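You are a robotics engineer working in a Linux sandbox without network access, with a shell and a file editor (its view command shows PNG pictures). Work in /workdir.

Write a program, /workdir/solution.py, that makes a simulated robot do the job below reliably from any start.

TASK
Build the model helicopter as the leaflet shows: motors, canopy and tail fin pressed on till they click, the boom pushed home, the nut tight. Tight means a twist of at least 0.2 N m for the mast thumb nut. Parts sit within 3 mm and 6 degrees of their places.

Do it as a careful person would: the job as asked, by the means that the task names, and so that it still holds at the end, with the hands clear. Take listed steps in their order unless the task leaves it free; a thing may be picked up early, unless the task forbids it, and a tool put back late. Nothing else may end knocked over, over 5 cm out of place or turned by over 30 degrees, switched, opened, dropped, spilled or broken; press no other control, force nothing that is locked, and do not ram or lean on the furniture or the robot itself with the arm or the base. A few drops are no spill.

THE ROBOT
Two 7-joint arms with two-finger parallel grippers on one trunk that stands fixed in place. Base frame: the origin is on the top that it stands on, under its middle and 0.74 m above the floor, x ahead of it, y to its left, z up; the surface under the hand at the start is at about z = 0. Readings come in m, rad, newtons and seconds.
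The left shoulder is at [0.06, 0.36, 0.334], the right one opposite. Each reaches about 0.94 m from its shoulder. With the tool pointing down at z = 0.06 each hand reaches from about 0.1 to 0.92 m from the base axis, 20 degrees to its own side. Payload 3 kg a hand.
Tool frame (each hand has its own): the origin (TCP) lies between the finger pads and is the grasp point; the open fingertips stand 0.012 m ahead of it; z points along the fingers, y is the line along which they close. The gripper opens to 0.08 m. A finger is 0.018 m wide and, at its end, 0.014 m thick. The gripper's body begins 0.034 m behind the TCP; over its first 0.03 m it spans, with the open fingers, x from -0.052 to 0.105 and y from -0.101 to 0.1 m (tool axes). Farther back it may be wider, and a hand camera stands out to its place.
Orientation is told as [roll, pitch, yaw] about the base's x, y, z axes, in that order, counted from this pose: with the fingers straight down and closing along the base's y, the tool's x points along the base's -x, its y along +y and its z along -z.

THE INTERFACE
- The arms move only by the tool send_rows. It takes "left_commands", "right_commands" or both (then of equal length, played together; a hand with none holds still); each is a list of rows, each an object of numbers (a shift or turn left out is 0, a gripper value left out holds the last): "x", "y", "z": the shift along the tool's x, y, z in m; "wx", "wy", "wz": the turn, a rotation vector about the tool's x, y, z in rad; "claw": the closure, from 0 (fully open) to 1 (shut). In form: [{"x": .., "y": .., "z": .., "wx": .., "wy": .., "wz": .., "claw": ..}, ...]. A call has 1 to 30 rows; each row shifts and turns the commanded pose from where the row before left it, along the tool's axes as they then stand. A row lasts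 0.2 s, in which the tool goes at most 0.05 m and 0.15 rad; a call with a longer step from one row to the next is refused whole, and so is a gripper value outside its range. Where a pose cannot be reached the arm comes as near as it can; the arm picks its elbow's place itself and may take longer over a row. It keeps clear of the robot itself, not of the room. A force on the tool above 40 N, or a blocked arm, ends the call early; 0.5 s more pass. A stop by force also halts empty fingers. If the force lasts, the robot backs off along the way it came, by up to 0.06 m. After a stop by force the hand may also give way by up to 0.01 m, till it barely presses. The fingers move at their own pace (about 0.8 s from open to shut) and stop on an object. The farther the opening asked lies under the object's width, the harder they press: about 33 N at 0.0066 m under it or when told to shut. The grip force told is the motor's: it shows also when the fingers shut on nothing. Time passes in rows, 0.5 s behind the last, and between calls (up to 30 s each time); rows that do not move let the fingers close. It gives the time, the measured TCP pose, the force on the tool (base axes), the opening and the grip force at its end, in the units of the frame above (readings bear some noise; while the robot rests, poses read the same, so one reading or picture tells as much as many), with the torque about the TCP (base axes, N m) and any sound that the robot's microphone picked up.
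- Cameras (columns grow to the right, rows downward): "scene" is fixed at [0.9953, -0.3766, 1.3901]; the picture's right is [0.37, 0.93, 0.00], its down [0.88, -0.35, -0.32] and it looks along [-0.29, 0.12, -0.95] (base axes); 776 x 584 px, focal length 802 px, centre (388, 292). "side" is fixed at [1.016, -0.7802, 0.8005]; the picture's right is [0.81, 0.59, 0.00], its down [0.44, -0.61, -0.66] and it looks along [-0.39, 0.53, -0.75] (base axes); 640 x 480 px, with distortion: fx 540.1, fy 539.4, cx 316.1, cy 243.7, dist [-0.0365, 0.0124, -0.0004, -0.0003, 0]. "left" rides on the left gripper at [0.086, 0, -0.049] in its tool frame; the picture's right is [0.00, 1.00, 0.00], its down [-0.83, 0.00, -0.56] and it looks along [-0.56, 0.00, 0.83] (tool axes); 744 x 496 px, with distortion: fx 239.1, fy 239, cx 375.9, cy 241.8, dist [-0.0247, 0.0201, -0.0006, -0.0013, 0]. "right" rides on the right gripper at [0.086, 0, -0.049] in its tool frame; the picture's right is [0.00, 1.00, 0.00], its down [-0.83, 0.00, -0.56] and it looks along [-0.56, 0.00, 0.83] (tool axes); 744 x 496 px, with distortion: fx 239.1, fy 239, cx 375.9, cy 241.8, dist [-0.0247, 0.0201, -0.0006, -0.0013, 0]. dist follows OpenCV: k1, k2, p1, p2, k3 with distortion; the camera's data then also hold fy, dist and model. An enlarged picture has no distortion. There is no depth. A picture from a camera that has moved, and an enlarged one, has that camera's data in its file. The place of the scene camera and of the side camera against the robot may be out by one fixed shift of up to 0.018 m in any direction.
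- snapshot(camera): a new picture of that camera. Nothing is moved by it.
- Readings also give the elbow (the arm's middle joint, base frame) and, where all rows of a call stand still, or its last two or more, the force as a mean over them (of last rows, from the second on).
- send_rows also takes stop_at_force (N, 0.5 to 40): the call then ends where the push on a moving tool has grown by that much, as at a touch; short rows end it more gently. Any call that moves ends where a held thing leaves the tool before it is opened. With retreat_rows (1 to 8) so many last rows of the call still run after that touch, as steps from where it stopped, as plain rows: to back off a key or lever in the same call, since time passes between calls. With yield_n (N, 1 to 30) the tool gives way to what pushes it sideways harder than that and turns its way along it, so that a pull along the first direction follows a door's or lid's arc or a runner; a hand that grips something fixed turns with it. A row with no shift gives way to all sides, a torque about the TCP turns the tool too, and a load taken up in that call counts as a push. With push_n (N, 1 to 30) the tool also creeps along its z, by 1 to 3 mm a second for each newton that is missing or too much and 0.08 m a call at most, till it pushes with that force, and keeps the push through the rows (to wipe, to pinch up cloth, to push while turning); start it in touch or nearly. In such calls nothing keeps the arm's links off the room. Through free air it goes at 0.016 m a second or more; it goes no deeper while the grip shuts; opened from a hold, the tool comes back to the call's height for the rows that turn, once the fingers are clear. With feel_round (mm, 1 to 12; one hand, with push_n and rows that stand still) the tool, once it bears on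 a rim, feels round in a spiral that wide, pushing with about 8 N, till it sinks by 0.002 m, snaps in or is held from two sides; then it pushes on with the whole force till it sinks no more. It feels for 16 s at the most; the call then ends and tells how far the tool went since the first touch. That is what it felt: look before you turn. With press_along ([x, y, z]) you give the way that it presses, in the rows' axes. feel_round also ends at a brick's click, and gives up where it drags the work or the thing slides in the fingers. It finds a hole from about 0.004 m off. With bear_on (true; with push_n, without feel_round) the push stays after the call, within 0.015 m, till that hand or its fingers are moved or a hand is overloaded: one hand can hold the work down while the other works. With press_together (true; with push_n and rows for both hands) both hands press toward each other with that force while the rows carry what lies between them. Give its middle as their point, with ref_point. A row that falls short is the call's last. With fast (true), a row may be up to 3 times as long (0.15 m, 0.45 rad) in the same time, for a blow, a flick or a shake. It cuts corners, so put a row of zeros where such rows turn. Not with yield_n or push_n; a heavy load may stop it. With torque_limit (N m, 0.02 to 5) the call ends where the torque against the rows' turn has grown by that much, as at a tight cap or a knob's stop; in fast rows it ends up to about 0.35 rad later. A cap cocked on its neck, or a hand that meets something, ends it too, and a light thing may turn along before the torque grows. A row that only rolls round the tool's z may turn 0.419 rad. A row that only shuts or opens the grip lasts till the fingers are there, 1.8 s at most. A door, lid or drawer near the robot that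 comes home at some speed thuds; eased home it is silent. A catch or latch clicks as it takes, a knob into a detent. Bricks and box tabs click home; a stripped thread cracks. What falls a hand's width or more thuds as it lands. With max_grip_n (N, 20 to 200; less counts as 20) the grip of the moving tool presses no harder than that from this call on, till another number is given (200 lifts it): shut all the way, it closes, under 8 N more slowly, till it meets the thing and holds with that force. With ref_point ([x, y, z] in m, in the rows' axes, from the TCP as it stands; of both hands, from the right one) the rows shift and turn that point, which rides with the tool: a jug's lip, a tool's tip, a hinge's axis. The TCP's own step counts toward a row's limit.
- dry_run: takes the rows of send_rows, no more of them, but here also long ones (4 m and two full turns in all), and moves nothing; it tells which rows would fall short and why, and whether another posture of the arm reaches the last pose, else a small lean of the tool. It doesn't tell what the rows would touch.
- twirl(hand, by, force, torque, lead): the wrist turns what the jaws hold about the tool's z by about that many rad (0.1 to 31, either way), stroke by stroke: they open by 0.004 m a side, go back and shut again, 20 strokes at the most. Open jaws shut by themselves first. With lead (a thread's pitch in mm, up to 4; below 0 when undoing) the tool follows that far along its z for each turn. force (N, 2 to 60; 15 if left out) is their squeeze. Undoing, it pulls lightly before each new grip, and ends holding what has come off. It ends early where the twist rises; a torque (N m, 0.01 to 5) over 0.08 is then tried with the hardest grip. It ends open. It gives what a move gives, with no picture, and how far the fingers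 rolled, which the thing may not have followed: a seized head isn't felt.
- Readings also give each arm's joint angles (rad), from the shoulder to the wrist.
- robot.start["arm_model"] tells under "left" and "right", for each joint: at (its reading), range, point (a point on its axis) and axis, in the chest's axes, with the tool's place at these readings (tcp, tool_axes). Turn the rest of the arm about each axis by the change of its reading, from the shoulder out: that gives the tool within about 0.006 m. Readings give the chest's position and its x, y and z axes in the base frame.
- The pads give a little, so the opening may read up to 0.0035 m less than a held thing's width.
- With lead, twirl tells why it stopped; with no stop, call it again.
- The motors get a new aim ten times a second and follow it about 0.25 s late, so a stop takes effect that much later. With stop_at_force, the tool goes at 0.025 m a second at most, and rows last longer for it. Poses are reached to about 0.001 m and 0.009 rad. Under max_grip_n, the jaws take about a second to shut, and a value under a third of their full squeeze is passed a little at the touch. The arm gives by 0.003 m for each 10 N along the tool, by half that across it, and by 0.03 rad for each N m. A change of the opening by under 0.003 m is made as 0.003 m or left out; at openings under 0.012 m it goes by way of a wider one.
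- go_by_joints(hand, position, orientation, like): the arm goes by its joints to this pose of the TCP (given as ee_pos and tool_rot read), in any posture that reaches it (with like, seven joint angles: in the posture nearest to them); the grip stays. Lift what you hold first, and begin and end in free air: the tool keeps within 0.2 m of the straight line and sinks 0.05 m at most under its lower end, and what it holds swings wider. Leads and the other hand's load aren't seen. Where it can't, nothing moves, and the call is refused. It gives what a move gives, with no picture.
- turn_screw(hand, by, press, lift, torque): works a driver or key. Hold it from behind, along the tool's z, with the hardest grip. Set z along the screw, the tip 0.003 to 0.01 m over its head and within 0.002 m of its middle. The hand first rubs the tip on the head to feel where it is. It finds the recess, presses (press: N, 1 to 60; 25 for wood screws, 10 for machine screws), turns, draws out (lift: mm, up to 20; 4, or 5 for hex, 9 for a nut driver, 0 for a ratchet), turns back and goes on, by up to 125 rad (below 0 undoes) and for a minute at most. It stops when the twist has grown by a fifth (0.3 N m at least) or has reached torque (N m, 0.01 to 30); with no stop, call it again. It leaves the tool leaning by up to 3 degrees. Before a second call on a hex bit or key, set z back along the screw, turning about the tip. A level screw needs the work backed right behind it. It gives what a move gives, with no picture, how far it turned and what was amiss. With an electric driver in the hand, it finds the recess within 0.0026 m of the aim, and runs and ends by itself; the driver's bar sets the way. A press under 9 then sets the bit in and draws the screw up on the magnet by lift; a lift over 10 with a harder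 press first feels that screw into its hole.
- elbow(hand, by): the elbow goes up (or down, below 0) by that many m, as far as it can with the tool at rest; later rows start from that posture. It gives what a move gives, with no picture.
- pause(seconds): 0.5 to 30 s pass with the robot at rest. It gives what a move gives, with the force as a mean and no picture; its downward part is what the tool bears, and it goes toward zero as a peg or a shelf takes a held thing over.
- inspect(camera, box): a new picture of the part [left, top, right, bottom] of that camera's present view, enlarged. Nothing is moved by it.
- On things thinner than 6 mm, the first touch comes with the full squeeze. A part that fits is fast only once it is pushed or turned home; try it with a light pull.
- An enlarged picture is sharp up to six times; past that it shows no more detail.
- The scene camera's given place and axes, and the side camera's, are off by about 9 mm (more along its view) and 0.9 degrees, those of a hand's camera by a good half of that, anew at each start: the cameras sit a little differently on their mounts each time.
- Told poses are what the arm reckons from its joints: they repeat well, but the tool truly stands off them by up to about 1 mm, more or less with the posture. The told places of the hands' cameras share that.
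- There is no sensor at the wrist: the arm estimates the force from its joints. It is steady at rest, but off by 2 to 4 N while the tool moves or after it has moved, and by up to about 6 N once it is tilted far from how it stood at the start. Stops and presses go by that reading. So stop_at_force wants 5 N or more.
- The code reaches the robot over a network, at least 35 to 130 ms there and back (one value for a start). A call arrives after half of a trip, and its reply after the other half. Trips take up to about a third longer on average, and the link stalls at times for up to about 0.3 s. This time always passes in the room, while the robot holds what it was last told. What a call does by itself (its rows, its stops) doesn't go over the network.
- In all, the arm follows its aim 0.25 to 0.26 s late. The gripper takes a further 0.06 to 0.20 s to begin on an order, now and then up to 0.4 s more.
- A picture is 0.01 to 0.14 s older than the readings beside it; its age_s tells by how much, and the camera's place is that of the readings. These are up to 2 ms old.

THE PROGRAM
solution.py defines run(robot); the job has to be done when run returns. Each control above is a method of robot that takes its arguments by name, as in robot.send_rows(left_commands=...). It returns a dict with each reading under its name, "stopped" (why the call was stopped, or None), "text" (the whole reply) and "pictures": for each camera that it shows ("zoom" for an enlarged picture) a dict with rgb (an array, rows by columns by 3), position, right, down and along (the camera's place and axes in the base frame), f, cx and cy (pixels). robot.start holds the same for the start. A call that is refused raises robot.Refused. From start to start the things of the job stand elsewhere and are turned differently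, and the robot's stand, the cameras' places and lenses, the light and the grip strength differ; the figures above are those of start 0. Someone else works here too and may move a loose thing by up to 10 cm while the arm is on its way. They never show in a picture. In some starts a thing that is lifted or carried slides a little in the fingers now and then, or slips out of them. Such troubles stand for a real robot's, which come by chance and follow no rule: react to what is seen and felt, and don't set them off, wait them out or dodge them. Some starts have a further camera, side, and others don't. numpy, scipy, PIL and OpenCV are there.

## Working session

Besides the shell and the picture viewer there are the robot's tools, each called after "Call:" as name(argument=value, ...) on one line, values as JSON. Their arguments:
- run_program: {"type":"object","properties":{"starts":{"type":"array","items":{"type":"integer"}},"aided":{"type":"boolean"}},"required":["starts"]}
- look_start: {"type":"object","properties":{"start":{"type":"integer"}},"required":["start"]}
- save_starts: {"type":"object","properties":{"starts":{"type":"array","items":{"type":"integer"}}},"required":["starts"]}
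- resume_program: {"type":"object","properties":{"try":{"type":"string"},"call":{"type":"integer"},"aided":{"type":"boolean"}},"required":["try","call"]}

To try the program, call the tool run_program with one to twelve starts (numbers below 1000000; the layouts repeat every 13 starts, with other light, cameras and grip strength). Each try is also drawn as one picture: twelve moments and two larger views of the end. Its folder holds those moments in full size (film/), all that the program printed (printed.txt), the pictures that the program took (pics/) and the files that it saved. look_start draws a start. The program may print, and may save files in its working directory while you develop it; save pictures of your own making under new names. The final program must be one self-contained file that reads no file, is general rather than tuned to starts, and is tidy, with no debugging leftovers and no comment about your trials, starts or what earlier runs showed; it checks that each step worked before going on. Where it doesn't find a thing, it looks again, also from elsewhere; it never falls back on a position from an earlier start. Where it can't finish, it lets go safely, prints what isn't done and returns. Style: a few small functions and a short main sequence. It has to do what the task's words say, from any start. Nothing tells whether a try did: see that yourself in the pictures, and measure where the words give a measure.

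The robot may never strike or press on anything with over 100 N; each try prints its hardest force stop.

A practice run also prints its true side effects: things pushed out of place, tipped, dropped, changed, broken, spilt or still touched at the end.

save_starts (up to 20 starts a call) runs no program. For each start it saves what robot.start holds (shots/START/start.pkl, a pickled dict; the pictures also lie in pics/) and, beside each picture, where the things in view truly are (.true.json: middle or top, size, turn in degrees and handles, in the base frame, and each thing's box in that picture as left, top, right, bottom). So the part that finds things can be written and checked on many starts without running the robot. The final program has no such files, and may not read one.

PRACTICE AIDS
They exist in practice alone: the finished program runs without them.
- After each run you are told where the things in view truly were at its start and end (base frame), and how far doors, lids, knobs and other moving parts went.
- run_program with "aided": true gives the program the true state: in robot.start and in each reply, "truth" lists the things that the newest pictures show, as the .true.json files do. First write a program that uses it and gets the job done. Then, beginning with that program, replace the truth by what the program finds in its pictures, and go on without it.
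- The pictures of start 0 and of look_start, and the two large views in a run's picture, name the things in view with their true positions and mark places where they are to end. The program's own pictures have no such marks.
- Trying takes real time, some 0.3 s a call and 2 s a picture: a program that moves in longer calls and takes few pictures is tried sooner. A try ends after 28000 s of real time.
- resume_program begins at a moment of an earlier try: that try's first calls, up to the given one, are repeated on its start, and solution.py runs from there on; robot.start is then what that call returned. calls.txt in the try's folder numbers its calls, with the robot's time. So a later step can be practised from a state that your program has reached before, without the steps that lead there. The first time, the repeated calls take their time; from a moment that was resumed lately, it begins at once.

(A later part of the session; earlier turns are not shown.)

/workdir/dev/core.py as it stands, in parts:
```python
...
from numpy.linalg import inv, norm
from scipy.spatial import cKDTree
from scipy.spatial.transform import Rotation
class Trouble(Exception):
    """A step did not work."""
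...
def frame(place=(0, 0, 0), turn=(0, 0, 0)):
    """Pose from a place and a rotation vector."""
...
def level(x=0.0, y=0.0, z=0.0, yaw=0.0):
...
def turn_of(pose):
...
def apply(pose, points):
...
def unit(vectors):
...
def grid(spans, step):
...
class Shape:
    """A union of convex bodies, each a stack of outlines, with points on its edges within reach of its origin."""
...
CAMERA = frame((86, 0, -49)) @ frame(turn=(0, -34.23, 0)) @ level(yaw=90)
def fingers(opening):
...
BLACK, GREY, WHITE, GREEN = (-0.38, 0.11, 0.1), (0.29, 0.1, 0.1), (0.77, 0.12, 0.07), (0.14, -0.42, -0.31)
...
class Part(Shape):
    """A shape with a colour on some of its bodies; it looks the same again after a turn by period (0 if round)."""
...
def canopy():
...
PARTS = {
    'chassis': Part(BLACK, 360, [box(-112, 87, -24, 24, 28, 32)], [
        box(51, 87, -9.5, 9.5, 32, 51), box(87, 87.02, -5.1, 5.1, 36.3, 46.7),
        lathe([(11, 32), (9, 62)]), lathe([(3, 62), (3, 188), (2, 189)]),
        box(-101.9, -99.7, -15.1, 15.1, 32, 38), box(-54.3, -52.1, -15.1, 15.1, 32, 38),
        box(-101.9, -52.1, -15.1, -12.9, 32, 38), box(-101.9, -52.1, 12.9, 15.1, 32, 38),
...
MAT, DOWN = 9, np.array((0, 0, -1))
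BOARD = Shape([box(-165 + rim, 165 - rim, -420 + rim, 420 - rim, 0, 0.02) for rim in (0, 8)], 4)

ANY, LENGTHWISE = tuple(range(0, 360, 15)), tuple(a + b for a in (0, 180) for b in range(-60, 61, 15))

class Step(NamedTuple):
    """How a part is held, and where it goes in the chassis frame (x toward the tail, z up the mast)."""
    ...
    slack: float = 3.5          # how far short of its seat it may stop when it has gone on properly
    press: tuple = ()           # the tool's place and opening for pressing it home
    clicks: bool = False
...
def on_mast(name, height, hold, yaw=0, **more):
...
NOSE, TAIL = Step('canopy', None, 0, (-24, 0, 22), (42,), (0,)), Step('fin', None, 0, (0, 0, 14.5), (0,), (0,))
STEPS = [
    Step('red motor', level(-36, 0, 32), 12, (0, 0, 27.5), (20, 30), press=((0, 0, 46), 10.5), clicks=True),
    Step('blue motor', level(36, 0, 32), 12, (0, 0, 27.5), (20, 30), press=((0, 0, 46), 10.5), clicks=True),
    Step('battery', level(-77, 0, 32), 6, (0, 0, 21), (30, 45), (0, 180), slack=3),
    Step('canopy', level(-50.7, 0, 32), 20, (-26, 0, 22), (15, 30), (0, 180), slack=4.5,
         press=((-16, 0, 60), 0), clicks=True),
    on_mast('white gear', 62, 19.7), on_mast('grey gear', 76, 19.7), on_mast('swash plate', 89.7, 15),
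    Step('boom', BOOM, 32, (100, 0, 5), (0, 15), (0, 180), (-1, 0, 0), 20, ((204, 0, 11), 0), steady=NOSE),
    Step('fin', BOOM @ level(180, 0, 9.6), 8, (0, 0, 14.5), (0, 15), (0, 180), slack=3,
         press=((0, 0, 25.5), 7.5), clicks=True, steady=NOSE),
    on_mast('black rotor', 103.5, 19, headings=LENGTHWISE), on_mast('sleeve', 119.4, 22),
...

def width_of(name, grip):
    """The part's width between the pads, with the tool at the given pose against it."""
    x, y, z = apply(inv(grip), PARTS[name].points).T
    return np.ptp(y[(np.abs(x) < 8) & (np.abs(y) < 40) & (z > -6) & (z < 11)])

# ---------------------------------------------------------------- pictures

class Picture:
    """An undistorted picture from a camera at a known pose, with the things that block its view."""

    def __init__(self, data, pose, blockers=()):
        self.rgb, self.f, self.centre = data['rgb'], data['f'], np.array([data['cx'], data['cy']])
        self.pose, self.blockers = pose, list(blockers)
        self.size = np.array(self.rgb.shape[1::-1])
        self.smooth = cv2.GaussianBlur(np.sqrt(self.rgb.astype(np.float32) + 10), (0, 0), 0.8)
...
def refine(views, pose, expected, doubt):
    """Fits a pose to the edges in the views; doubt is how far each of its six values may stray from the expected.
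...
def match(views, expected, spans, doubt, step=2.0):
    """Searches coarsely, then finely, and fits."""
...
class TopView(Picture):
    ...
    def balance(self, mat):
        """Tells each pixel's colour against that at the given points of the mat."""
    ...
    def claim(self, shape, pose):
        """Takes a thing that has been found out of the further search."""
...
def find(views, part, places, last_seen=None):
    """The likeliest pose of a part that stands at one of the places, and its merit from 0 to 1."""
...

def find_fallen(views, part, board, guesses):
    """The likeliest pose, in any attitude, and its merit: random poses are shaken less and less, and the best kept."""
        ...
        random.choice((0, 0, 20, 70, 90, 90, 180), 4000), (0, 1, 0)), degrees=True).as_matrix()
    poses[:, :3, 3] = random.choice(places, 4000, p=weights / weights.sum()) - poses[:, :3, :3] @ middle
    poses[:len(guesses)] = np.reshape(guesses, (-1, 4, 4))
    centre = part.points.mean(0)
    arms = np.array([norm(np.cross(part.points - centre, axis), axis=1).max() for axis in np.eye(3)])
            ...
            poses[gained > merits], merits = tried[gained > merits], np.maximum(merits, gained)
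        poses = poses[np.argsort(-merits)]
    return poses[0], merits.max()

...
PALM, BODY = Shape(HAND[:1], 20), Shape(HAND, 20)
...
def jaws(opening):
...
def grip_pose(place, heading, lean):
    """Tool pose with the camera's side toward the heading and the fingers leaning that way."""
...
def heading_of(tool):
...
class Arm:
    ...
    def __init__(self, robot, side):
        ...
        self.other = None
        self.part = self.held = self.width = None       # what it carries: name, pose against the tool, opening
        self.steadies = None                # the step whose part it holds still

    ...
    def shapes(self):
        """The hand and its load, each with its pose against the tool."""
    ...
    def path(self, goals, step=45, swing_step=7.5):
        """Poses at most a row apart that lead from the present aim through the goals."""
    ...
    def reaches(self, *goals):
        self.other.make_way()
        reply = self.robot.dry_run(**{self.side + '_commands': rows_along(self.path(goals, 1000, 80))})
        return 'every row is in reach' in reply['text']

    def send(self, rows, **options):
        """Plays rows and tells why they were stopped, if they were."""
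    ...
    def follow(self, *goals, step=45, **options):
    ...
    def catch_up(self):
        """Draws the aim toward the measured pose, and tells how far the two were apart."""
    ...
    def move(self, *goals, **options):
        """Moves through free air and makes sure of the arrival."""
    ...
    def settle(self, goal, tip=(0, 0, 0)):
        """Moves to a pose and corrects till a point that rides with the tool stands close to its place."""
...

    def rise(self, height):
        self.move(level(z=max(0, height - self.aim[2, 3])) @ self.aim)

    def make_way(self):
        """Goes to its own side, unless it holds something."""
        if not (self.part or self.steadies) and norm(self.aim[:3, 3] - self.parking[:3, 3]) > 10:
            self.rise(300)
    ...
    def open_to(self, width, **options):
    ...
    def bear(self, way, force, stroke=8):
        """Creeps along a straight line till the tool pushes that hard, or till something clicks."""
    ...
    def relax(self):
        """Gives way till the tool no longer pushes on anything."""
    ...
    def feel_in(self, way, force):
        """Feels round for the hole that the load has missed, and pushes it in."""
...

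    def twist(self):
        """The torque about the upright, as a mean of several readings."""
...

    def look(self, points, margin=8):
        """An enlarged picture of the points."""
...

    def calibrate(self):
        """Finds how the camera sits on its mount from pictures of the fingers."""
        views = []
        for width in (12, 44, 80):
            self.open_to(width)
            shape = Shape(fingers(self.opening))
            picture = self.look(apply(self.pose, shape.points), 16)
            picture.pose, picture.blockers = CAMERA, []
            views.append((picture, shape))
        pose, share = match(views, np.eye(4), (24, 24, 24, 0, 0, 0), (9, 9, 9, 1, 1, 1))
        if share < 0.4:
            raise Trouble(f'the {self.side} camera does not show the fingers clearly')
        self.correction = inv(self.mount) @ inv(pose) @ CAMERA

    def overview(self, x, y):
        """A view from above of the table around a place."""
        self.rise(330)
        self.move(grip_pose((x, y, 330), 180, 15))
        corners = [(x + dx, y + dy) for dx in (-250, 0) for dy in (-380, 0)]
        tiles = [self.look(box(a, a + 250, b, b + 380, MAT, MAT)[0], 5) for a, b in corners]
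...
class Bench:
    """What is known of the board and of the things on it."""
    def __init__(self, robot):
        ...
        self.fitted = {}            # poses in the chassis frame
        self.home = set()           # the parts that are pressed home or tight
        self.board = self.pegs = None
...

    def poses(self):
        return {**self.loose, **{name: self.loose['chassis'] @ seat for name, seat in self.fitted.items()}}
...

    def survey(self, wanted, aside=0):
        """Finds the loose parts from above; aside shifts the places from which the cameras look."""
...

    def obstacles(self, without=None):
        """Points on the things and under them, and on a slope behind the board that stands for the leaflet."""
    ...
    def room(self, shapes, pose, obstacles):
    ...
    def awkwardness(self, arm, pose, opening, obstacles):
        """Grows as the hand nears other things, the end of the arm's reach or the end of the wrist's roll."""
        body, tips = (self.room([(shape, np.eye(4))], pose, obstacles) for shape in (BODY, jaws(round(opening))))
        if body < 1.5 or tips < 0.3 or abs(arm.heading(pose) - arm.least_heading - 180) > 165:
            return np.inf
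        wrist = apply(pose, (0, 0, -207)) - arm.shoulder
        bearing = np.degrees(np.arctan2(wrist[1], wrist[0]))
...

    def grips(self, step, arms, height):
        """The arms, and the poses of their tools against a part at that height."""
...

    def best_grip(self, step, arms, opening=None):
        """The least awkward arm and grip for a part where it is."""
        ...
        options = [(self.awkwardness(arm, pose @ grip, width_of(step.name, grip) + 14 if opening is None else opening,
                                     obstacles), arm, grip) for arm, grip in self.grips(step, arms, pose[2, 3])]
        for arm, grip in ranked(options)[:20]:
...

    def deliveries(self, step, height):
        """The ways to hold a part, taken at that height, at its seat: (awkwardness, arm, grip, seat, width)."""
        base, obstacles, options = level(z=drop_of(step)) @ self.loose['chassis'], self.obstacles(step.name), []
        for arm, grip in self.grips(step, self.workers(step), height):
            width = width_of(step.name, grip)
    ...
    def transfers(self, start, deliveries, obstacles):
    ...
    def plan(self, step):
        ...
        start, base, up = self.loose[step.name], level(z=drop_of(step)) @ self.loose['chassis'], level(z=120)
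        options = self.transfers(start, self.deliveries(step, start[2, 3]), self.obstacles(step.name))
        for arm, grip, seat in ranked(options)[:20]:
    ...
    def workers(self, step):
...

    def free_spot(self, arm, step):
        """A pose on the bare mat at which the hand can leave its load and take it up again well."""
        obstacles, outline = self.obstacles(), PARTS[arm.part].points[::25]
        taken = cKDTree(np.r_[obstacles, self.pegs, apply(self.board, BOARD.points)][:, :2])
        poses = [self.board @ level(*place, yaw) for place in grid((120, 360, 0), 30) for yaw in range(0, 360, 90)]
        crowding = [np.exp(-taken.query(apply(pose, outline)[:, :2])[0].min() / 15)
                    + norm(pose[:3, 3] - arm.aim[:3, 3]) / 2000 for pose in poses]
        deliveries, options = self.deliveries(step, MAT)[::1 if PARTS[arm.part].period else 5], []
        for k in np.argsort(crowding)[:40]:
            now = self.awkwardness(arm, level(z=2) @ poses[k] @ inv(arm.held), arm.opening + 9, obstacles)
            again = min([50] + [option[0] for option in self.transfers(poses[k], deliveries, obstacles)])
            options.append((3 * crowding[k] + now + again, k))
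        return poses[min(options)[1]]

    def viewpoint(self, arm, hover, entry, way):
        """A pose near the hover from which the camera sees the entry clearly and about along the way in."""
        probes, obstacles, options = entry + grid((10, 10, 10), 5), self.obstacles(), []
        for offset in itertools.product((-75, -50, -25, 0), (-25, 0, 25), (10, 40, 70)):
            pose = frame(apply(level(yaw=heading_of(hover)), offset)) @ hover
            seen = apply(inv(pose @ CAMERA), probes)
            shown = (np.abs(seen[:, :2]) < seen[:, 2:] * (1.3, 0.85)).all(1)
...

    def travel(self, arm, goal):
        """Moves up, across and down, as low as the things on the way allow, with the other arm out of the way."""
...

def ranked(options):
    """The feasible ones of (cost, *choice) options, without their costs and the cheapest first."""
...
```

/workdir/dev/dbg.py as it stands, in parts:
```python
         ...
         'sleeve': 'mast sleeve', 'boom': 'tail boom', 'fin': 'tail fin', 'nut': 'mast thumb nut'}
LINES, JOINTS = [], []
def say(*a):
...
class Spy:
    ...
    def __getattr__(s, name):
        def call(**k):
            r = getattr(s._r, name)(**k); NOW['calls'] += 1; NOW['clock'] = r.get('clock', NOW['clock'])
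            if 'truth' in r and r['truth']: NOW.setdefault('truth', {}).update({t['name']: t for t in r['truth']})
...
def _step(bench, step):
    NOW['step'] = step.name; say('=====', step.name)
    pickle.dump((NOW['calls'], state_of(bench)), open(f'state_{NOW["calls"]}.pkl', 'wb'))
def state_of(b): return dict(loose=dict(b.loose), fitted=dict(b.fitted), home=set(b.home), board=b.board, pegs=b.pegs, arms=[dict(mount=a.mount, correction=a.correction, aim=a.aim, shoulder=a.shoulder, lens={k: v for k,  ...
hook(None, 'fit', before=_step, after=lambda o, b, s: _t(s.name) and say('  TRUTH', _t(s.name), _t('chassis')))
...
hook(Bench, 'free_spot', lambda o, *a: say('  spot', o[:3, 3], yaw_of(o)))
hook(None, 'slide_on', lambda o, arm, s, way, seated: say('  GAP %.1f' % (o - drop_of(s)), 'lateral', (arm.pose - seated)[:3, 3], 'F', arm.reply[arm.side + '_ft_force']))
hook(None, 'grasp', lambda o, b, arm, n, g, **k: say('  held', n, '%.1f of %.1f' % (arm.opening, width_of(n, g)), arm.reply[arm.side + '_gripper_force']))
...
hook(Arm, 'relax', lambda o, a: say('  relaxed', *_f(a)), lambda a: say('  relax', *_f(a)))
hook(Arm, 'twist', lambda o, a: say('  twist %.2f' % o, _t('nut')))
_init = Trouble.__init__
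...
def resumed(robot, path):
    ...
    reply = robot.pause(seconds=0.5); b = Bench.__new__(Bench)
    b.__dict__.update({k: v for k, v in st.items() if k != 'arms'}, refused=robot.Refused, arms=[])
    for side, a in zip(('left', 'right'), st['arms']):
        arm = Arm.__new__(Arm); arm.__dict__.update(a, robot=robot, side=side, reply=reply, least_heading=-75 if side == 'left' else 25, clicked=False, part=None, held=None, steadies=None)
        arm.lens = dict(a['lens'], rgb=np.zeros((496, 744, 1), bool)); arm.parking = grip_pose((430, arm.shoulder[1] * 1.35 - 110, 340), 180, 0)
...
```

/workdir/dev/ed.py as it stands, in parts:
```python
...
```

```bash
cd /workdir && cp -r src old/src_025 && cat > /tmp/e1.py <<'EOF'
exec(open('/workdir/dev/ed.py').read())
# ---- a_geo
sub(A, "from scipy.spatial import cKDTree", "from scipy.ndimage import maximum_filter1d\nfrom scipy.spatial import cKDTree")
# ---- b_models
sub(B, "    press: tuple = ()           # the tool's place and opening for pressing it home",
       "    press: tuple = ()           # the tool's place, opening and force for pressing it home")
between(B, "STEPS = [", "    on_mast('white gear'", """STEPS = [
    Step('red motor', level(-36, 0, 32), 12, (0, 0, 27.5), (20, 30), press=((0, 0, 46), 10.5, 33), clicks=True),
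    Step('blue motor', level(36, 0, 32), 12, (0, 0, 27.5), (20, 30), press=((0, 0, 46), 10.5, 33), clicks=True),
    Step('battery', level(-77, 0, 32), 6, (0, 0, 21), (30, 45), (0, 180), slack=3, press=((3, 0, 37.5), 0, 14)),
    Step('canopy', level(-50.7, 0, 32), 20, (-26, 0, 22), (15, 30), (0, 180), slack=4.5,
         press=((-16, 0, 60), 0, 33), clicks=True),
""")
sub(B, "((204, 0, 11), 0), steady=NOSE)", "((204, 0, 11), 0, 32), steady=NOSE)")
sub(B, "press=((0, 0, 25.5), 7.5), clicks", "press=((0, 0, 25.5), 7.5, 33), clicks")
between(B, "def width_of(", None, '''def width_of(name, grip):
    """The part's width between the pads, with the tool at the given pose against it; infinite if they miss it."""
    x, y, z = apply(inv(grip), PARTS[name].points).T
    between = y[(np.abs(x) < 8) & (z > -6) & (z < 11)]
    return np.ptp(between) if len(between) > 10 else np.inf


def at_rest(part, pose):
    """The nearest pose in which the part stands or lies flat on the mat."""
    axis, middle = np.abs(pose[2, :3]).argmax(), apply(pose, part.points.mean(0))
    upward = pose[:3, axis] * np.sign(pose[2, axis])
    pose = frame(middle, unit(np.cross(DOWN, upward)) * np.degrees(np.arccos(min(1, upward[2])))) @ frame(-middle) @ pose
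    return level(z=MAT - part.lowest(pose)) @ pose
''')
# ---- c_see
sub(C, "def find_fallen(views, part, board, guesses):", "def find_fallen(views, part, board, last_seen):")
sub(C, "    poses[:len(guesses)] = np.reshape(guesses, (-1, 4, 4))\n", "    poses[:40], poses[40:80] = last_seen, at_rest(part, last_seen)\n")
sub(C, """        poses = poses[np.argsort(-merits)]
    return poses[0], merits.max()""", """        on_board = apply(inv(board), apply_each(poses, centre))[:, 0] > -170
        merits *= on_board * (1 - norm(poses[:, :2, 3] - last_seen[:2, 3], axis=1) / 2500)
        poses = poses[np.argsort(-merits)]
    return poses[0], merits.max()""".replace("apply_each(poses, centre)", "poses[:, :3, 3]"))
# ---- d_arm
sub(D, "        self.part = self.held = self.width = None       # what it carries: name, pose against the tool, opening\n",
       "        self.part = self.width = None       # the name of what it carries, and the opening that holds it\n"
       "        self.taken = self.held = None       # the load's pose against the tool: as grasped, and as last seen\n")
sub(D, """    def rise(self, height):
        self.move(level(z=max(0, height - self.aim[2, 3])) @ self.aim)
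""", """    def rise(self, height):
        \"\"\"Goes straight up to a height, or as far as the arm reaches.\"\"\"
        if height > self.aim[2, 3] + 2:
            self.follow(level(z=height - self.aim[2, 3]) @ self.aim)
            self.catch_up()
""")
between(D, "    def twist(self):", "    def look(", '''    def twist(self, torque):
        """Gives what lies between the fingers one stroke with the hardest grip; tells whether it withstood the torque."""
        start = self.aim
        self.open_to(0)
        stopped = self.send([{'wz': 0.04}] * 16, torque_limit=torque)
        self.aim = self.pose
        self.open_to(34)
        self.move(start)
        return 'torque' in (stopped or '')

''')
between(D, "    def calibrate(self):", "    def overview(", '''    def calibrate(self):
        """Finds how the camera sits on its mount from pictures of the fingers, if need be against another ground."""
        self.rise(330)
        for _ in range(2):
            views = []
            for width in (12, 44, 80):
                self.open_to(width)
                shape = Shape(fingers(self.opening))
                picture = self.look(apply(self.pose, shape.points), 16)
                picture.pose, picture.blockers = CAMERA, []
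                views.append((picture, shape))
            pose, share = match(views, np.eye(4), (24, 24, 24, 0, 0, 0), (9, 9, 9, 1, 1, 1))
            if share > 0.4:
                self.correction = inv(self.mount) @ inv(pose) @ CAMERA
                return
            self.make_way()
        raise Trouble(f'the {self.side} camera does not show the fingers clearly')

''')
sub(D, """        self.rise(330)
        self.move(grip_pose((x, y, 330), 180, 15))""", """        self.other.make_way()
        self.rise(330)
        self.move(grip_pose((x, y, 330), 180, 15))""")
# ---- e_plan
sub(E, "        self.home = set() ", "        self.lost = {}              # where the parts were last that have fallen or are not found\n        self.home = set() ")
between(E, "    def survey(self", "    def obstacles(", '''    def overviews(self, aside):
        """Views of the board, shifted along it by aside, with two more around each lost part."""
        ys = [160, -380] + [np.clip(pose[1, 3], -400, 200) + dy for pose in self.lost.values() for dy in (-70, 70)]
        views = [self.nearest_arm((560, y + aside)).overview(560, y + aside) for y in sorted(ys, reverse=True)]
        if self.board is None:
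            edges = [(view, BOARD) for view in views]
            board, share = match(edges, level(560, -110, MAT), (120, 300, 0, 0, 0, 120), (99, 99, 0.1, 0.01, 0.01, 9), 5)
            if share < 0.35:
                raise Trouble('the board is not in view')
            self.board = board
        for view in views:
            view.balance(apply(self.board, grid((150, 400, 0), 10)))
        return views

    def survey(self, aside):
        """Finds the helicopter and the loose parts from above."""
        views, places = self.overviews(aside), apply(self.board, grid((165, 420, 0), 3.5))
        parts = {**PARTS, 'chassis': Part(BLACK, 360, PARTS['chassis'].painted, self.model()[1:])}
        for name in [name for name in parts if name not in self.fitted and name not in self.lost]:
            pose, merit = find(views, parts[name], places, self.loose.get(name))
            if merit > 0.3:
                self.loose[name] = pose
            elif name not in self.loose:
                raise Trouble(f'the {name} is not to be seen')
            for view in views:
                view.claim(parts[name], self.loose[name])
        for name in list(self.lost):
            self.seek(name, views)
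        if self.pegs is None:
            self.pegs = np.concatenate([apply(self.loose[name], part.points[::20]) for name, part in PARTS.items()])

    def seek(self, name, views):
        """Finds a lost part, however it lies."""
        part = PARTS[name]
        pose, merit = find_fallen(views, part, self.board, self.lost[name])
        if merit < 0.25:
            raise Trouble(f'the {name} is not to be seen')
        pose, _ = refine([(view, part) for view in views], pose, pose, (2, 2, 2, 4, 4, 4))
        if not part.period:
            pose = pose @ level(yaw=np.degrees(np.arctan2(pose[2, 1], pose[2, 0])))
        flat = at_rest(part, pose)
        self.loose[name] = flat if norm(apply(flat, part.corners) - apply(pose, part.corners), axis=1).max() < 8 else pose
        del self.lost[name]

''')
sub(E, """        body, tips = (self.room([(shape, np.eye(4))], pose, obstacles) for shape in (BODY, jaws(round(opening))))
        if body < 1.5 or tips < 0.3 or abs(arm.heading(pose) - arm.least_heading - 180) > 165:
            return np.inf
""", """        if opening > 80 or pose[2, 2] > -0.3 or abs(arm.heading(pose) - arm.least_heading - 180) > 165:
            return np.inf
        body, tips = (self.room([(shape, np.eye(4))], pose, obstacles) for shape in (BODY, jaws(round(opening))))
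        if body < 1.5 or tips < 0.3:
            return np.inf
""")
between(E, "    def grips(self", "    def best_grip(", '''    def grips(self, step, arms, pose):
        """The arms, and the poses of their tools against a part, raised where the fingers would touch the mat."""
        for arm, lean, heading in itertools.product(arms, step.leans, step.headings):
            tool = pose @ grip_pose(step.hold, heading, lean)
            yield arm, inv(pose) @ level(z=max(0, MAT + 0.7 + np.abs(tool[2, :3]) @ (9, 25, 12) - tool[2, 3])) @ tool

''')
sub(E, "for arm, grip in self.grips(step, arms, pose[2, 3])]", "for arm, grip in self.grips(step, arms, pose)]")
sub(E, '''    def deliveries(self, step, height):
        """The ways to hold a part, taken at that height, at its seat: (awkwardness, arm, grip, seat, width)."""
''', '''    def deliveries(self, step, start):
        """The ways to hold a part, taken as it lies at start, at its seat: (awkwardness, arm, grip, seat, width)."""
        if start[2, 2] < 0.7:
            step = step._replace(leans=(58, 63, 68), headings=SQUARE)
''')
sub(E, "for arm, grip in self.grips(step, self.workers(step), height):", "for arm, grip in self.grips(step, self.workers(step), start):")
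sub(E, "self.deliveries(step, start[2, 3])", "self.deliveries(step, start)")
between(E, "    def free_spot(self", "    def viewpoint(", '''    def free_spot(self, arm, step):
        """A pose on the bare mat at which the hand can leave its load and take it up again well."""
        part, obstacles = PARTS[arm.part], self.obstacles()
        rest = at_rest(part, arm.pose @ arm.held)
        rest[:3, 3] = 0, 0, rest[2, 3] - MAT
        taken = cKDTree(np.r_[obstacles, self.pegs, apply(self.board, BOARD.points)][:, :2])
        poses = [self.board @ level(*place, yaw) @ rest for place in grid((120, 360, 0), 30) for yaw in range(0, 360, 45)]
        crowding = [np.exp(-taken.query(apply(pose, part.points[::25])[:, :2])[0].min() / 15)
                    + norm(pose[:3, 3] - arm.aim[:3, 3]) / 2000 for pose in poses]
        deliveries, options = self.deliveries(step, poses[0]), []
        for k in np.argsort(crowding)[:100]:
            now = self.awkwardness(arm, level(z=2) @ poses[k] @ inv(arm.held), arm.opening + 9, obstacles)
            again = self.transfers(poses[k], deliveries[::len(deliveries) // 12 + 1], obstacles) if now < np.inf else []
            options.append((3 * crowding[k] + min(now, 100) + min([50] + [option[0] for option in again]), poses[k]))
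        for pose, in ranked(options)[:10]:
            if arm.reaches(level(z=60) @ pose @ inv(arm.held), pose @ inv(arm.held)):
                return pose
        raise Trouble(f'there is no place to put the {arm.part} down')

''')
between(E, "    def travel(self", "def ranked(", '''    def clear_above(self, arm, pose, obstacles, needed=16):
        """The pose, raised till the hand and its load have the needed room."""
        while pose[2, 3] < 290 and self.room([(BODY, np.eye(4)), *arm.shapes()], pose, obstacles) < needed:
            pose = level(z=12) @ pose
        return pose

    def travel(self, arm, goal):
        """Moves to a pose over the things on the way, with the other arm parked; a load goes gently and low."""
        arm.other.make_way()
        obstacles, ends = self.obstacles(), (arm.aim[2, 3], goal[2, 3])
        tight = self.room([(BODY, np.eye(4)), *arm.shapes()], goal, obstacles) - 2
        poses = arm.path([level(z=ends[0] - ends[1]) @ goal], 20 if arm.part else 36)
        lifts = np.linspace(*[min(ends)] * 2 if arm.part else ends, len(poses)) - ends[0]
        heights = maximum_filter1d([
            self.clear_above(arm, level(z=lift) @ pose, obstacles, min(16, tight + norm((pose - goal)[:2, 3]) / 4))[2, 3]
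            for pose, lift in zip(poses, lifts)], 3)
        heights = np.minimum(np.maximum.accumulate(heights), np.maximum.accumulate(heights[::-1])[::-1])
        arm.move(*(level(z=height - ends[0]) @ pose for pose, height in zip(poses, heights)), goal)


''')
sub(B, "ANY, LENGTHWISE = tuple(range(0, 360, 15)), tuple(a + b for a in (0, 180) for b in range(-60, 61, 15))",
       "ANY, SQUARE = tuple(range(0, 360, 15)), (0, 90, 180, 270)\nLENGTHWISE = tuple(a + b for a in (0, 180) for b in range(-60, 61, 15))")
EOF
python3 /tmp/e1.py && cat > src/f_work.py <<'EOF'


# ---------------------------------------------------------------- looking closely

def measure(arm, what, bodies, pose, pivot, reach, spans, doubt, blockers=()):
    """Looks at the bodies within reach of a pivot and corrects their pose; spans and doubt are in the pivot's axes."""
    shape = Shape([apply(inv(pivot) @ pose, body) for body in bodies], max(0.5, min(reach / 50, 2)), reach)
    picture = arm.look(apply(pivot, shape.points), max(spans[:3]) + 2)
    picture.blockers += blockers
    found, share = match([(picture, shape)], pivot, spans, doubt)
    if share < 0.25:
        raise Trouble(f'the {what} is not where it was')
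    return found @ inv(pivot) @ pose, picture


def locate_part(bench, arm, name, point, turn=10):
    """Corrects the pose of a loose part by a look around a point; turn is how far its rim may have gone round."""
    part, pose = PARTS[name], bench.loose[name]
    turn *= bool(part.period or pose[2, 2] < 0.98)
    height, tilt = (0.3, 0.02) if np.abs(pose[2, :3]).max() > 0.99999 else (1.5, 3)
    bench.loose[name], _ = measure(arm, name, part.bodies, pose, frame(point), 70, (10, 10, 0, 0, 0, turn),
                                   (5, 5, height, tilt, tilt, turn + 0.02))


def glance(bench, name):
    """Finds from nearby which way a small part is turned."""
    part, (x, y, z) = PARTS[name], bench.loose[name][:3, 3]
    arm = bench.nearest_arm((x, y))
    bench.travel(arm, bench.clear_above(arm, grip_pose((x - 30, y, 130), 180, 0), bench.obstacles()))
    locate_part(bench, arm, name, (x, y, z), max(10, np.radians(part.period / 2) * part.radius))


def locate_model(bench, arm, point, reach, without=None):
    """Corrects the pose of the helicopter by a look around a point: widely, or closely after that."""
    spans, doubt = ((12, 12, 0, 0, 0, 8), (5, 5, 0.5, 0.02, 0.02, 3)) if reach > 50 else (
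        (2, 2, 0, 0, 0, 0), (1, 1, 0.02, 0.02, 0.02, 0.02))
    blockers = [(PARTS[arm.part], arm.pose @ arm.held)] if arm.part else []
    blockers += [(PARTS[without], bench.poses()[without])] if without else []
    bench.loose['chassis'], _ = measure(arm, 'helicopter', bench.model(without), bench.loose['chassis'], frame(point),
                                        reach, spans, doubt, blockers)


def locate_load(arm):
    """Corrects the pose of the carried part against the tool, as it may have slid or turned between the pads."""
    part, pads = PARTS[arm.part], level(*arm.pose[:3, 3], heading_of(arm.pose))
    turn = np.radians(15) * min(part.radius, 110) * bool(part.period)
    pose, picture = measure(arm, arm.part, part.bodies, arm.pose @ arm.taken, pads, 110 if part.period else 30,
                            (12, 0, 12, 0, 6 if part.period else 2, turn), (2, 0.2, 1.5, 0.1, 2, 10))
    arm.held = inv(picture.tool) @ pose


def seen_in_place(bench, step, aside):
    """Tells by a look from above whether a part is at its seat, and notes how far short of it."""
    part, along = PARTS[step.name], np.abs(step.way)
    x, y, _ = apply(bench.loose['chassis'] @ step.seat, part.points.mean(0))
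    arm = bench.nearest_arm((x, y))
    bench.travel(arm, grip_pose((x - 35, y + aside, 250), 180, 0))
    locate_model(bench, arm, apply(bench.loose['chassis'], (*step.seat[:2, 3], 40)), 130, step.name)
    seat, model = bench.loose['chassis'] @ step.seat, (Shape(bench.model(step.name), 20), bench.loose['chassis'])
    with contextlib.suppress(Trouble):
        spans = (*(2 + max(8, step.slack) * along), 0, 0, 14 * bool(part.period))
        doubt = (*(0.4 + 3 * along), 0.5, 0.5, 5 if part.period else 0.02)
        miss = inv(seat) @ measure(arm, step.name, part.bodies, seat, seat, 200, spans, doubt, [model])[0]
        short = -miss[:3, 3] @ step.way
        if step.name == 'boom' and short > 1.5:
            bench.home.discard(step.name)
        if norm(miss[:3, 3] * (1 - along)) < 2.5 and abs(short) < max(5, step.slack) and norm(turn_of(miss)) < 5:
            bench.fitted[step.name] = step.seat if is_done(bench, step) else step.seat @ frame(short * along)
            return True
    return False


def is_done(bench, step):
    """Whether a part that is on the helicopter needs no more pressing or tightening."""
    return step.name in bench.home or not (step.press or step.name == 'nut')


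def check(bench, step):
    """Makes sure that a part sits in its place, with a second look from elsewhere if the first leaves a doubt."""
    if not any(seen_in_place(bench, step, aside) for aside in (0, 45)):
        if step.name not in bench.home:
            bench.lost[step.name] = bench.loose['chassis'] @ bench.fitted.pop(step.name)
        raise Trouble(f'the {step.name} does not sit right')
    if not is_done(bench, step):
        raise Trouble(f'the {step.name} is not fast')


# ---------------------------------------------------------------- handling

def approach(bench, arm, name, grip, opening):
    """Brings the hand to a pose against a part, corrected by a close look."""
    bench.travel(arm, level(z=45) @ bench.poses()[name] @ grip)
    arm.open_to(opening)
    point = (bench.poses()[name] @ grip)[:3, 3]
    if name in bench.loose:
        locate_part(bench, arm, name, point)
    else:
        locate_model(bench, arm, point, 100)
    goal = bench.poses()[name] @ grip
    arm.move(level(z=40) @ goal)
    arm.move(level(z=2) @ goal, step=5, stop_at_force=10)
    arm.settle(goal)


def grasp(bench, arm, name, grip):
    width = width_of(name, grip)
    approach(bench, arm, name, grip, width + 14)
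    arm.open_to(0)
    if not max(1, width - 4) < arm.opening < width + 2.5:
        raise Trouble(f'the fingers missed the {name}')


def take(bench, arm, name, grip):
    grasp(bench, arm, name, grip)
    arm.part, arm.width = name, arm.opening
    arm.taken = arm.held = inv(grip)
    del bench.loose[name]
    arm.move(level(z=30) @ arm.aim, step=10)


def release(arm):
    arm.part = None
    arm.open_to(arm.opening + 9)
    arm.move(level(z=30) @ arm.aim, step=10)


def put_down(bench, arm, step):
    """Leaves the carried part on a free spot of the mat."""
    spot = bench.free_spot(arm, step)
    bench.travel(arm, level(z=25) @ spot @ inv(arm.held))
    arm.follow(level(z=-2) @ spot @ inv(arm.held), step=2.5, stop_at_force=7)
    bench.loose[arm.part] = spot
    release(arm)


def steady(bench, step):
    """Has the other hand hold the helicopter still: by the fin against a twist, else down by its canopy."""
    for arm in set(bench.arms) - set(bench.workers(step)):
        if not arm.steadies:
            grasp(bench, arm, step.steady.name, bench.best_grip(step.steady, [arm])[1])
            arm.steadies = step.steady
        if step.steady is NOSE:
            arm.send([{}])
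            arm.bear(DOWN, 24)


def let_go(bench):
    """Frees the hand that steadies the helicopter."""
    for arm in bench.arms:
        if arm.steadies:
            arm.send([{}])
            arm.relax()
            arm.steadies = None
            release(arm)
            arm.make_way()


def slide_on(bench, arm, step, way, seated):
    """Slides the carried part from just before its entry toward its seat; tells how far short it has stopped."""
    def gap():
        return (seated[:3, 3] - arm.pose[:3, 3]) @ way - drop_of(step)

    for goal, pace in ((max(step.depth - 7 - drop_of(step), 0), 1.2), (0, 4)):
        if gap() > goal + 1 and arm.follow(frame(-way * (goal + drop_of(step))) @ seated, step=pace, stop_at_force=9):
            break
    if gap() > min(step.slack, 4.5) and step.seat[:2, 3].any():
        steady(bench, step)
        arm.feel_in(way, 24 if step.name == 'boom' else 11)
    return gap()


def insert(bench, arm, step, seat):
    """Puts the carried part on the helicopter and lets go; where it is blocked, tries again a little aside."""
    way = bench.loose['chassis'][:3, :3] @ step.way

    def tool_at(gap):
        return frame(-way * gap) @ bench.loose['chassis'] @ seat @ inv(arm.held)

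    entry = (bench.loose['chassis'] @ seat)[:3, 3] - way * step.depth
    bench.travel(arm, bench.viewpoint(arm, tool_at(step.depth + 12), entry, way))
    steady(bench, step)
    locate_model(bench, arm, entry * (1, 1, 0) + (0, 0, 50), 130)
    locate_model(bench, arm, (bench.loose['chassis'] @ seat)[:3, 3] - way * step.depth, 30)
    bench.travel(arm, tool_at(step.depth + 12))
    for k in range(7):
        locate_load(arm)
        aside = frame(Rotation.from_rotvec(way * k * 2.4).apply(unit(np.cross(way, (1, 1, 1)))) * 0.65 * k ** 0.5)
        arm.settle(aside @ tool_at(step.depth + 3), arm.held[:3, 3])
        gap = slide_on(bench, arm, step, way, aside @ tool_at(0))
        if gap < step.slack:
            bench.fitted[step.name] = step.seat @ frame(np.abs(step.way) * max(0, gap))
            return release(arm)
        arm.move(frame(-way * (step.depth + 12 - drop_of(step) - gap)) @ arm.aim, step=10)
    raise Trouble(f'the {step.name} does not go on')


def put_on(bench, step):
    """Takes a loose part to its seat, by way of a better place if it cannot be held as needed where it lies."""
    part, upright = PARTS[step.name], bench.loose[step.name][2, 2] > 0.7
    if bench.loose[step.name][2, 2] < -0.7:
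        raise Trouble(f'the {step.name} lies upside down')
    if part.radius < 55 and (part.period or not upright):
        glance(bench, step.name)
    plan = bench.plan(step)
    if not plan:
        anyhow = step._replace(leans=(0, 20, 40)) if upright else step._replace(leans=(70, 90), headings=SQUARE)
        arm, grip = bench.best_grip(anyhow, bench.arms)
        take(bench, arm, step.name, grip)
        put_down(bench, arm, step)
        plan = bench.plan(step)
    if not plan:
        raise Trouble(f'no grip gets the {step.name} to its place')
    arm, grip, seat = plan
    take(bench, arm, step.name, grip)
    arm.clicked = False
    insert(bench, arm, step, seat)
    if step.clicks and arm.clicked:
        bench.home.add(step.name)


def press(bench, step):
    """Presses a part home with the fingertips."""
    place, opening, force = step.press
    steady(bench, step)
    arm, grip = bench.best_grip(step._replace(hold=place, leans=step.leans[:1] if step.steady else (35,)),
                                bench.workers(step), opening)
    approach(bench, arm, step.name, grip, opening)
    start = arm.aim
    arm.bear(bench.loose['chassis'][:3, :3] @ step.way, force, 5 + step.slack + 14 * bool(step.steady))
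    if arm.clicked or not step.clicks:
        bench.home.add(step.name)
    arm.move(start, level(z=40) @ start, step=10)


def tighten(bench, step):
    """Runs the nut down, then twists it with the hardest grip till the wrist feels that it is tight."""
    arm, grip = bench.best_grip(step._replace(headings=SQUARE), bench.workers(step))
    steady(bench, step)
    approach(bench, arm, step.name, grip, 36)
    start, lowest = arm.aim, (bench.loose['chassis'] @ step.seat @ grip)[2, 3]
    for turns in range(2, 14, 2):
        arm.reply = arm.robot.twirl(hand=arm.side, by=4 * np.pi, lead=1.0, torque=0.2)
        stiff, arm.aim = 'rose' in arm.reply['text'], arm.pose
        arm.settle(level(z=max(-turns, lowest - start[2, 3])) @ start)
        if (stiff or turns > 8) and sum(arm.twist(0.28) for _ in range(3)) > 1:
            bench.home.add(step.name)
            break
    arm.move(level(z=30) @ arm.aim, step=10)


# ---------------------------------------------------------------- the job

def fit(bench, step):
    if step.name not in bench.fitted:
        put_on(bench, step)
    if not is_done(bench, step):
        (press if step.press else tighten)(bench, step)
    let_go(bench)
    check(bench, step)


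def free_hands(bench, step):
    """Gets both hands empty and out of the way."""
    let_go(bench)
    for arm in bench.arms:
        name, arm.part = arm.part, None
        if name:
            arm.open_to(0)
            if arm.opening > 1:
                arm.part, arm.width = name, arm.opening
                put_down(bench, arm, step)
            bench.lost[name] = bench.loose.pop(name, arm.pose @ arm.held)
        if arm.aim[2, 3] < 240:
            arm.open_to(arm.opening + 9)
        arm.rise(300)


def persist(bench, step):
    """Does a step; after a failure, looks over the board again, each time from elsewhere, and tries anew."""
    deadline = bench.clock() + 600
    for attempt, aside in enumerate((0, 0, 50, -50, 25, -25, 0, 50)):
        try:
            if attempt:
                free_hands(bench, step)
            if attempt > 1 and step.name in bench.loose:
                bench.lost[step.name] = bench.loose.pop(step.name)
            if attempt or bench.pegs is None:
                bench.survey(aside)
            return fit(bench, step)
        except (Trouble, bench.refused) as trouble:
            reason = trouble
        if bench.clock() > deadline:
            break
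    raise Trouble(reason)


def run(robot):
    bench, left = Bench(robot), list(STEPS)
    try:
        for arm in bench.arms:
            arm.calibrate()
        while left:
            persist(bench, left[0])
            left.pop(0)
    except (Trouble, robot.Refused) as trouble:
        print(f'Not done: {", ".join(step.name for step in left)}; {trouble}.')
    with contextlib.suppress(Trouble, robot.Refused):
        free_hands(bench, left[0] if left else None)
        for arm in bench.arms:
            arm.make_way()
EOF
cat > /tmp/e2.py <<'EOF'
exec(open('/workdir/dev/ed.py').read())
sub(E, "    def poses(self):", "    def clock(self):\n        return max(arm.reply['clock'] for arm in self.arms)\n\n    def poses(self):")
sub(G, "hook(None, 'slide_on', lambda o, arm, s, way, seated: say('  GAP %.1f' % (o - drop_of(s)),", "hook(None, 'slide_on', lambda o, b, arm, s, way, seated: say('  GAP %.1f' % o,")
sub(G, "hook(Arm, 'twist', lambda o, a: say('  twist %.2f' % o, _t('nut')))", """hook(Arm, 'twist', lambda o, a, t: say('  twist', o, _t('nut')))
def _tilt(T): return np.degrees(np.arccos(np.clip(T[2, 2], -1, 1)))
hook(None, 'find_fallen', lambda o, v, p, *a: say('  fallen %.2f' % o[1], apply(o[0], (p.corners.min(0) + p.corners.max(0)) / 2), 'tilt %.0f' % _tilt(o[0])))
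def _sought(o, b, n, views):
    p = PARTS[n]; say('  SOUGHT', n, apply(b.loose[n], (p.corners.min(0) + p.corners.max(0)) / 2), 'tilt %.1f' % _tilt(b.loose[n]), 'low %.1f' % p.lowest(b.loose[n]), 'TRUTH', _t(n))
def _keep(b, n, views):
    if NOW.get('live'): pickle.dump(dict(name=n, state=state_of(b), truth=dict(NOW.get('truth', {})), views=[(cv2.imencode('.png', v.rgb.clip(0, 255).astype(np.uint8))[1], v.f, v.centre, v.pose, np.packbits(v.unclaimed)) for v in views]), open(f'seek_{NOW["calls"]}.pkl', 'wb'))
hook(Bench, 'seek', _sought, _keep)""")
sub(G, "dict(loose=dict(b.loose), fitted=dict(b.fitted),", "dict(loose=dict(b.loose), lost=dict(b.lost), fitted=dict(b.fitted),")
sub(G, "    b.__dict__.update({k: v", "    b.lost = {}; b.__dict__.update({k: v")
sub(G, "part=None, held=None, steadies=None)", "part=None, held=None, taken=None, width=None, steadies=None)")
sub(G, "    NOW['step'] = step.name; say('=====', step.name)", "    NOW['step'] = step.name; say('=====', step.name, 'real %.0f' % (time.time() - T0))")
sub(G, "LINES, JOINTS = [], []", "LINES, JOINTS, T0, LIMIT = [], [], time.time(), 7200")
sub(G, "            r = getattr(s._r, name)(**k);", "            if time.time() - T0 > LIMIT: raise RuntimeError('watchdog')\n            r = getattr(s._r, name)(**k);")
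EOF
python3 /tmp/e2.py && dev/mk.sh && cat dev/s4.py && ls dev && python3 -m pyflakes dev/core.py 2>/dev/null | head
```

```text
import sys, time, pickle
exec(open('solution.py').read())
class Fake:
    Refused = Exception
    def __init__(s, k): s.start = pickle.load(open(f'shots/{k}/start.pkl', 'rb'))
    def dry_run(s, **k): return dict(text='every row is in reach')
def bench_of(k):
    S = pickle.load(open(f'runs/020_start{k}/S.pkl', 'rb')); b = Bench(Fake(k))
    for arm in b.arms:
        arm.make_way = lambda: None
        arm.overview = lambda x, y, a=arm: TopView([Picture(d, p) for d, p, _ in S['tiles'][a.side]], (x - 250, y - 380), (500, 760))
    b.survey(PARTS); return b
if __name__ == '__main__':
  for k in sys.argv[1:]:
    t = time.time(); b = bench_of(k); print('survey %.0fs' % (time.time() - t))
    for st in STEPS:
        t = time.time(); print(st.name); pl = b.plan(st)
        if not pl:
            arm, grip = b.best_grip(st._replace(leans=(0, 20, 40), headings=(0, 90, 180, 270)), b.arms)
            arm.aim = b.loose.pop(st.name) @ grip; arm.part, arm.held = st.name, inv(grip); arm.reply = dict(arm.reply, **{arm.side + '_opening': .044})
            b.loose[st.name] = b.free_spot(arm, st); arm.part = None; pl = b.plan(st)
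        arm, grip, seat = pl; del b.loose[st.name]; arm.part, arm.held = st.name, inv(grip); arm.reply = dict(arm.reply, **{arm.side + '_opening': width_of(st.name, grip) / 1000})
        way = b.loose['chassis'][:3, :3] @ st.way; T = b.loose['chassis'] @ seat
        b.viewpoint(arm, frame(-way * (st.depth + 12)) @ T @ grip, T[:3, 3] - way * st.depth, way); arm.part = None
        if st.steady: b.best_grip(st.steady, [a for a in b.arms if a not in b.workers(st)])
        b.fitted[st.name] = seat
        if st.press: b.best_grip(st._replace(hold=st.press[0], leans=st.leans[:1] if st.steady else (20, 30)), b.workers(st), st.press[1])
        print('        width %.1f  %.1fs' % (width_of(st.name, grip), time.time() - t))
c1.py
c2.py
c3.py
c4.py
c5.py
c6.py
c7.py
c8.py
c9.py
core.py
d1.py
d2.py
dbg.py
e1.py
e2.py
e3.py
e4.py
e5.py
ed.py
geo.py
l.sh
lib.py
mk.sh
mont.py
p_ch.pkl
p_ch2.pkl
p_f.pkl
r0.py
s1.py
s2.py
s3.py
s4.py
s5.py
s6.py
s7.py
show.py
t1.py
t2.py
t3.py
t4.py
t5.py
v.py
x0.py
x1.py
x10.py
x11.py
x12.py
x2.py
x3.py
x4.py
x5.py
x6.py
x7.py
x8.py
x9.py
y1.py
y2.py
```

```bash
cd /workdir && cat > dev/s8.py <<'EOF'
# offline: the whole sequence with an ideal robot; usage s8.py K [lying]
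import sys, time, pickle
argv = sys.argv[1:]
exec(open('solution.py').read())
class Fake:
    class Refused(Exception): pass
    def __init__(s, k):
        s.start = pickle.load(open(f'shots/{k}/start.pkl', 'rb')); s.r = {a: b for a, b in s.start.items() if a != 'pictures'}; s.r.update(stopped=None, text='heard: snap rose', clock=0); s.T = {}; s.rows = 0
    def dry_run(s, **k): return dict(text='every row is in reach')
    def twirl(s, **k): return dict(s.r)
    def send_rows(s, left_commands=None, right_commands=None, **o):
        side, rows = ('left', left_commands) if left_commands else ('right', right_commands); arm = s.b.arms[side == 'right']
        T = frame(1000 * np.array(s.r[side + '_ee_pos'])); T[:3, :3] = Rotation.from_euler('xyz', s.r[side + '_tool_rot']).as_matrix() * (-1, 1, -1)
        for r in rows:
            v = np.array([r.get(a, 0) for a in ('x', 'y', 'z', 'wx', 'wy', 'wz')]); assert norm(v[:3]) <= .05 and norm(v[3:]) <= .15, v
            T = T @ frame(v[:3] * 1000, np.degrees(v[3:]))
            if 'claw' in r: s.r[side + '_opening'] = .08 * (1 - r['claw']) if r['claw'] < 1 else s.width / 1000
            if arm.part and s.trace is not None: s.trace.append(T[:3, 3])
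        s.rows += len(rows); s.r[side + '_ee_pos'] = T[:3, 3] / 1000; s.r[side + '_tool_rot'] = Rotation.from_matrix(T[:3, :3] * (-1, 1, -1)).as_euler('xyz')
        return dict(s.r, stopped='torque' if 'torque_limit' in o else None)
def measure(arm, what, bodies, pose, *a):
    class P: tool = arm.pose
    return pose, P
_grasp = grasp
def grasp(bench, arm, name, grip): bench.arms[0].robot.width = width_of(name, grip) - 1; _grasp(bench, arm, name, grip)
def bench_of(k):
    S = pickle.load(open(f'runs/020_start{k}/S.pkl', 'rb')); f = Fake(k); b = f.b = Bench(f); f.trace = None; f.width = 0
    for arm in b.arms:
        arm.overview = lambda x, y, a=arm: TopView([Picture(d, p) for d, p, _ in S['tiles'][a.side]], (x - 250, y - 380), (500, 760))
        arm.bear = lambda *a, arm=arm: setattr(arm, 'clicked', True)
    b.survey(0); return b
if __name__ == '__main__':
    quiet = say; say = lambda *a: a[0].startswith(('  plan', '  grip', '  spot', 'TROUBLE')) and print(*a)
    t = time.time(); b = bench_of(argv[0]); f = b.arms[0].robot; print('survey %.0fs' % (time.time() - t)); NOW['calls'] = 'x'
    rng = np.random.default_rng(0)
    for st in STEPS:
        if len(argv) > 1 and PARTS[st.name].radius < 55 and st.name != 'swash plate':
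            keep = dict(b.loose), dict(b.fitted), set(b.home); res = []; loud, say = say, lambda *a: None
            for n in range(int(argv[1])):
                p = PARTS[st.name]; obs = cKDTree(b.obstacles(st.name)[:, :2])
                while True:
                    T = at_rest(p, b.board @ level(*rng.uniform((-100, -200), (140, 200)), 0, rng.uniform(0, 360)) @ frame(turn=(90, 0, 0) if p.period else (0, -90, 0)))
                    if obs.query(apply(T, p.points[::9])[:, :2])[0].min() > 6: break
                b.loose[st.name] = T; t = time.time(); direct = bool(b.plan(st))
                try: fit(b, st); res.append('D' if direct else 'R')
                except Trouble as e: res.append('x:' + str(e)[:14])
                for a in b.arms: a.part = a.steadies = None
                b.loose, b.fitted, b.home = dict(keep[0]), dict(keep[1]), set(keep[2])
            say = loud; print(st.name, res, flush=True)
        t = time.time(); f.rows = 0; f.trace = []; print('==', st.name); fit(b, st)
        if len(argv) == 1: print('   %.1fs rows %d' % (time.time() - t, f.rows), ' '.join('%.0f' % p[2] for p in f.trace[3:60]))
EOF
export OMP_NUM_THREADS=1 OPENBLAS_NUM_THREADS=1; (python3 dev/s8.py 0 > /tmp/o0.txt 2>&1 & python3 dev/s8.py 8 > /tmp/o8.txt 2>&1; wait); cat /tmp/o0.txt | cut -c1-200; grep -v "^   [0-9]" /tmp/o8.txt | cut -c1-120; rm -f state_x.pkl
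```

```text
survey 32s
== red motor
  plan ('right head 180 lean 20', 'right head 135 lean 20')
   4.1s rows 75 67 67 67 91 127 127 127 133 141 141 141 129 93 84 82 81 80 79 78 77 76 75 74 71 69
== blue motor
  plan ('right head 105 lean 20', 'right head 240 lean 20')
   4.1s rows 85 67 67 67 67 67 67 67 67 67 67 103 139 139 139 139 139 139 139 139 139 139 133 141 141 141 129 93 84 82 81 80 79 78 77 76 75 74 71 69
== battery
  plan None
TROUBLE no hand can get at the battery
Traceback (most recent call last):
  File "/workdir/dev/s8.py", line 50, in <module>
    t = time.time(); f.rows = 0; f.trace = []; print('==', st.name); fit(b, st)
                                                                     ~~~^^^^^^^
  File "<string>", line 1323, in new
  File "<string>", line 1220, in fit
  File "<string>", line 1172, in put_on
  File "<string>", line 1323, in new
  File "<string>", line 868, in best_grip
Trouble: no hand can get at the battery
survey 38s
== red motor
  plan ('right head 90 lean 20', 'right head 135 lean 20')
== blue motor
  plan ('right head 75 lean 20', 'right head 300 lean 20')
== battery
  plan None
TROUBLE no hand can get at the battery
Traceback (most recent call last):
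  File "/workdir/dev/s8.py", line 50, in <module>
    t = time.time(); f.rows = 0; f.trace = []; print('==', st.name); fit(b, st)
                                                                     ~~~^^^^^^^
  File "<string>", line 1323, in new
  File "<string>", line 1220, in fit
  File "<string>", line 1172, in put_on
  File "<string>", line 1323, in new
  File "<string>", line 868, in best_grip
Trouble: no hand can get at the battery
```

```bash
cd /workdir && export OMP_NUM_THREADS=1 OPENBLAS_NUM_THREADS=1; cat > /tmp/t.py <<'EOF'
exec(open('/workdir/dev/core.py').read())
for st in STEPS:
    print(st.name, [round(float(width_of(st.name, grip_pose(st.hold, h, l))),1) for l in st.leans for h in st.headings[:5]])
x,y,z = apply(inv(grip_pose((0,0,21),0,30)), PARTS['battery'].points).T
print(len(x), ((np.abs(x) < 8) & (z > -6) & (z < 11)).sum(), x.min(), x.max(), z.min(), z.max())
EOF
python3 /tmp/t.py; grep -n "between" src/b_models.py
```

```text
red motor [18.0, 18.0, 18.0, 18.0, 18.0, 18.0, 18.0, 18.0, 18.0, 18.0]
blue motor [18.0, 18.0, 18.0, 18.0, 18.0, 18.0, 18.0, 18.0, 18.0, 18.0]
battery [23.9, 23.9, 23.9, 23.9]
canopy [48.7, 48.7, 48.7, 48.7]
white gear [18.0, 18.0, 18.0, 18.0, 18.0]
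grey gear [18.0, 18.0, 18.0, 18.0, 18.0]
swash plate [30.0, 29.9, 29.9, 30.0, 29.9]
boom [9.8, 9.8, 9.8, 9.8]
fin [14.0, 14.0, 14.0, 14.0]
black rotor [18.0, 18.0, 18.0, 18.0, 18.0]
sleeve [13.0, 13.0, 13.0, 13.0, 13.0]
yellow rotor [18.0, 18.0, 18.0, 18.0, 18.0]
balance bar [16.0, 16.0, 16.0, 16.0, 16.0]
nut [22.0, 22.0, 22.0, 22.0, 22.0]
1044 110 -28.80513353292148 17.805133532921488 -9.421108026496086 28.47366690975373
145:    """The part's width between the pads, with the tool at the given pose against it; infinite if they miss it."""
147:    between = y[(np.abs(x) < 8) & (z > -6) & (z < 11)]
148:    return np.ptp(between) if len(between) > 10 else np.inf
```

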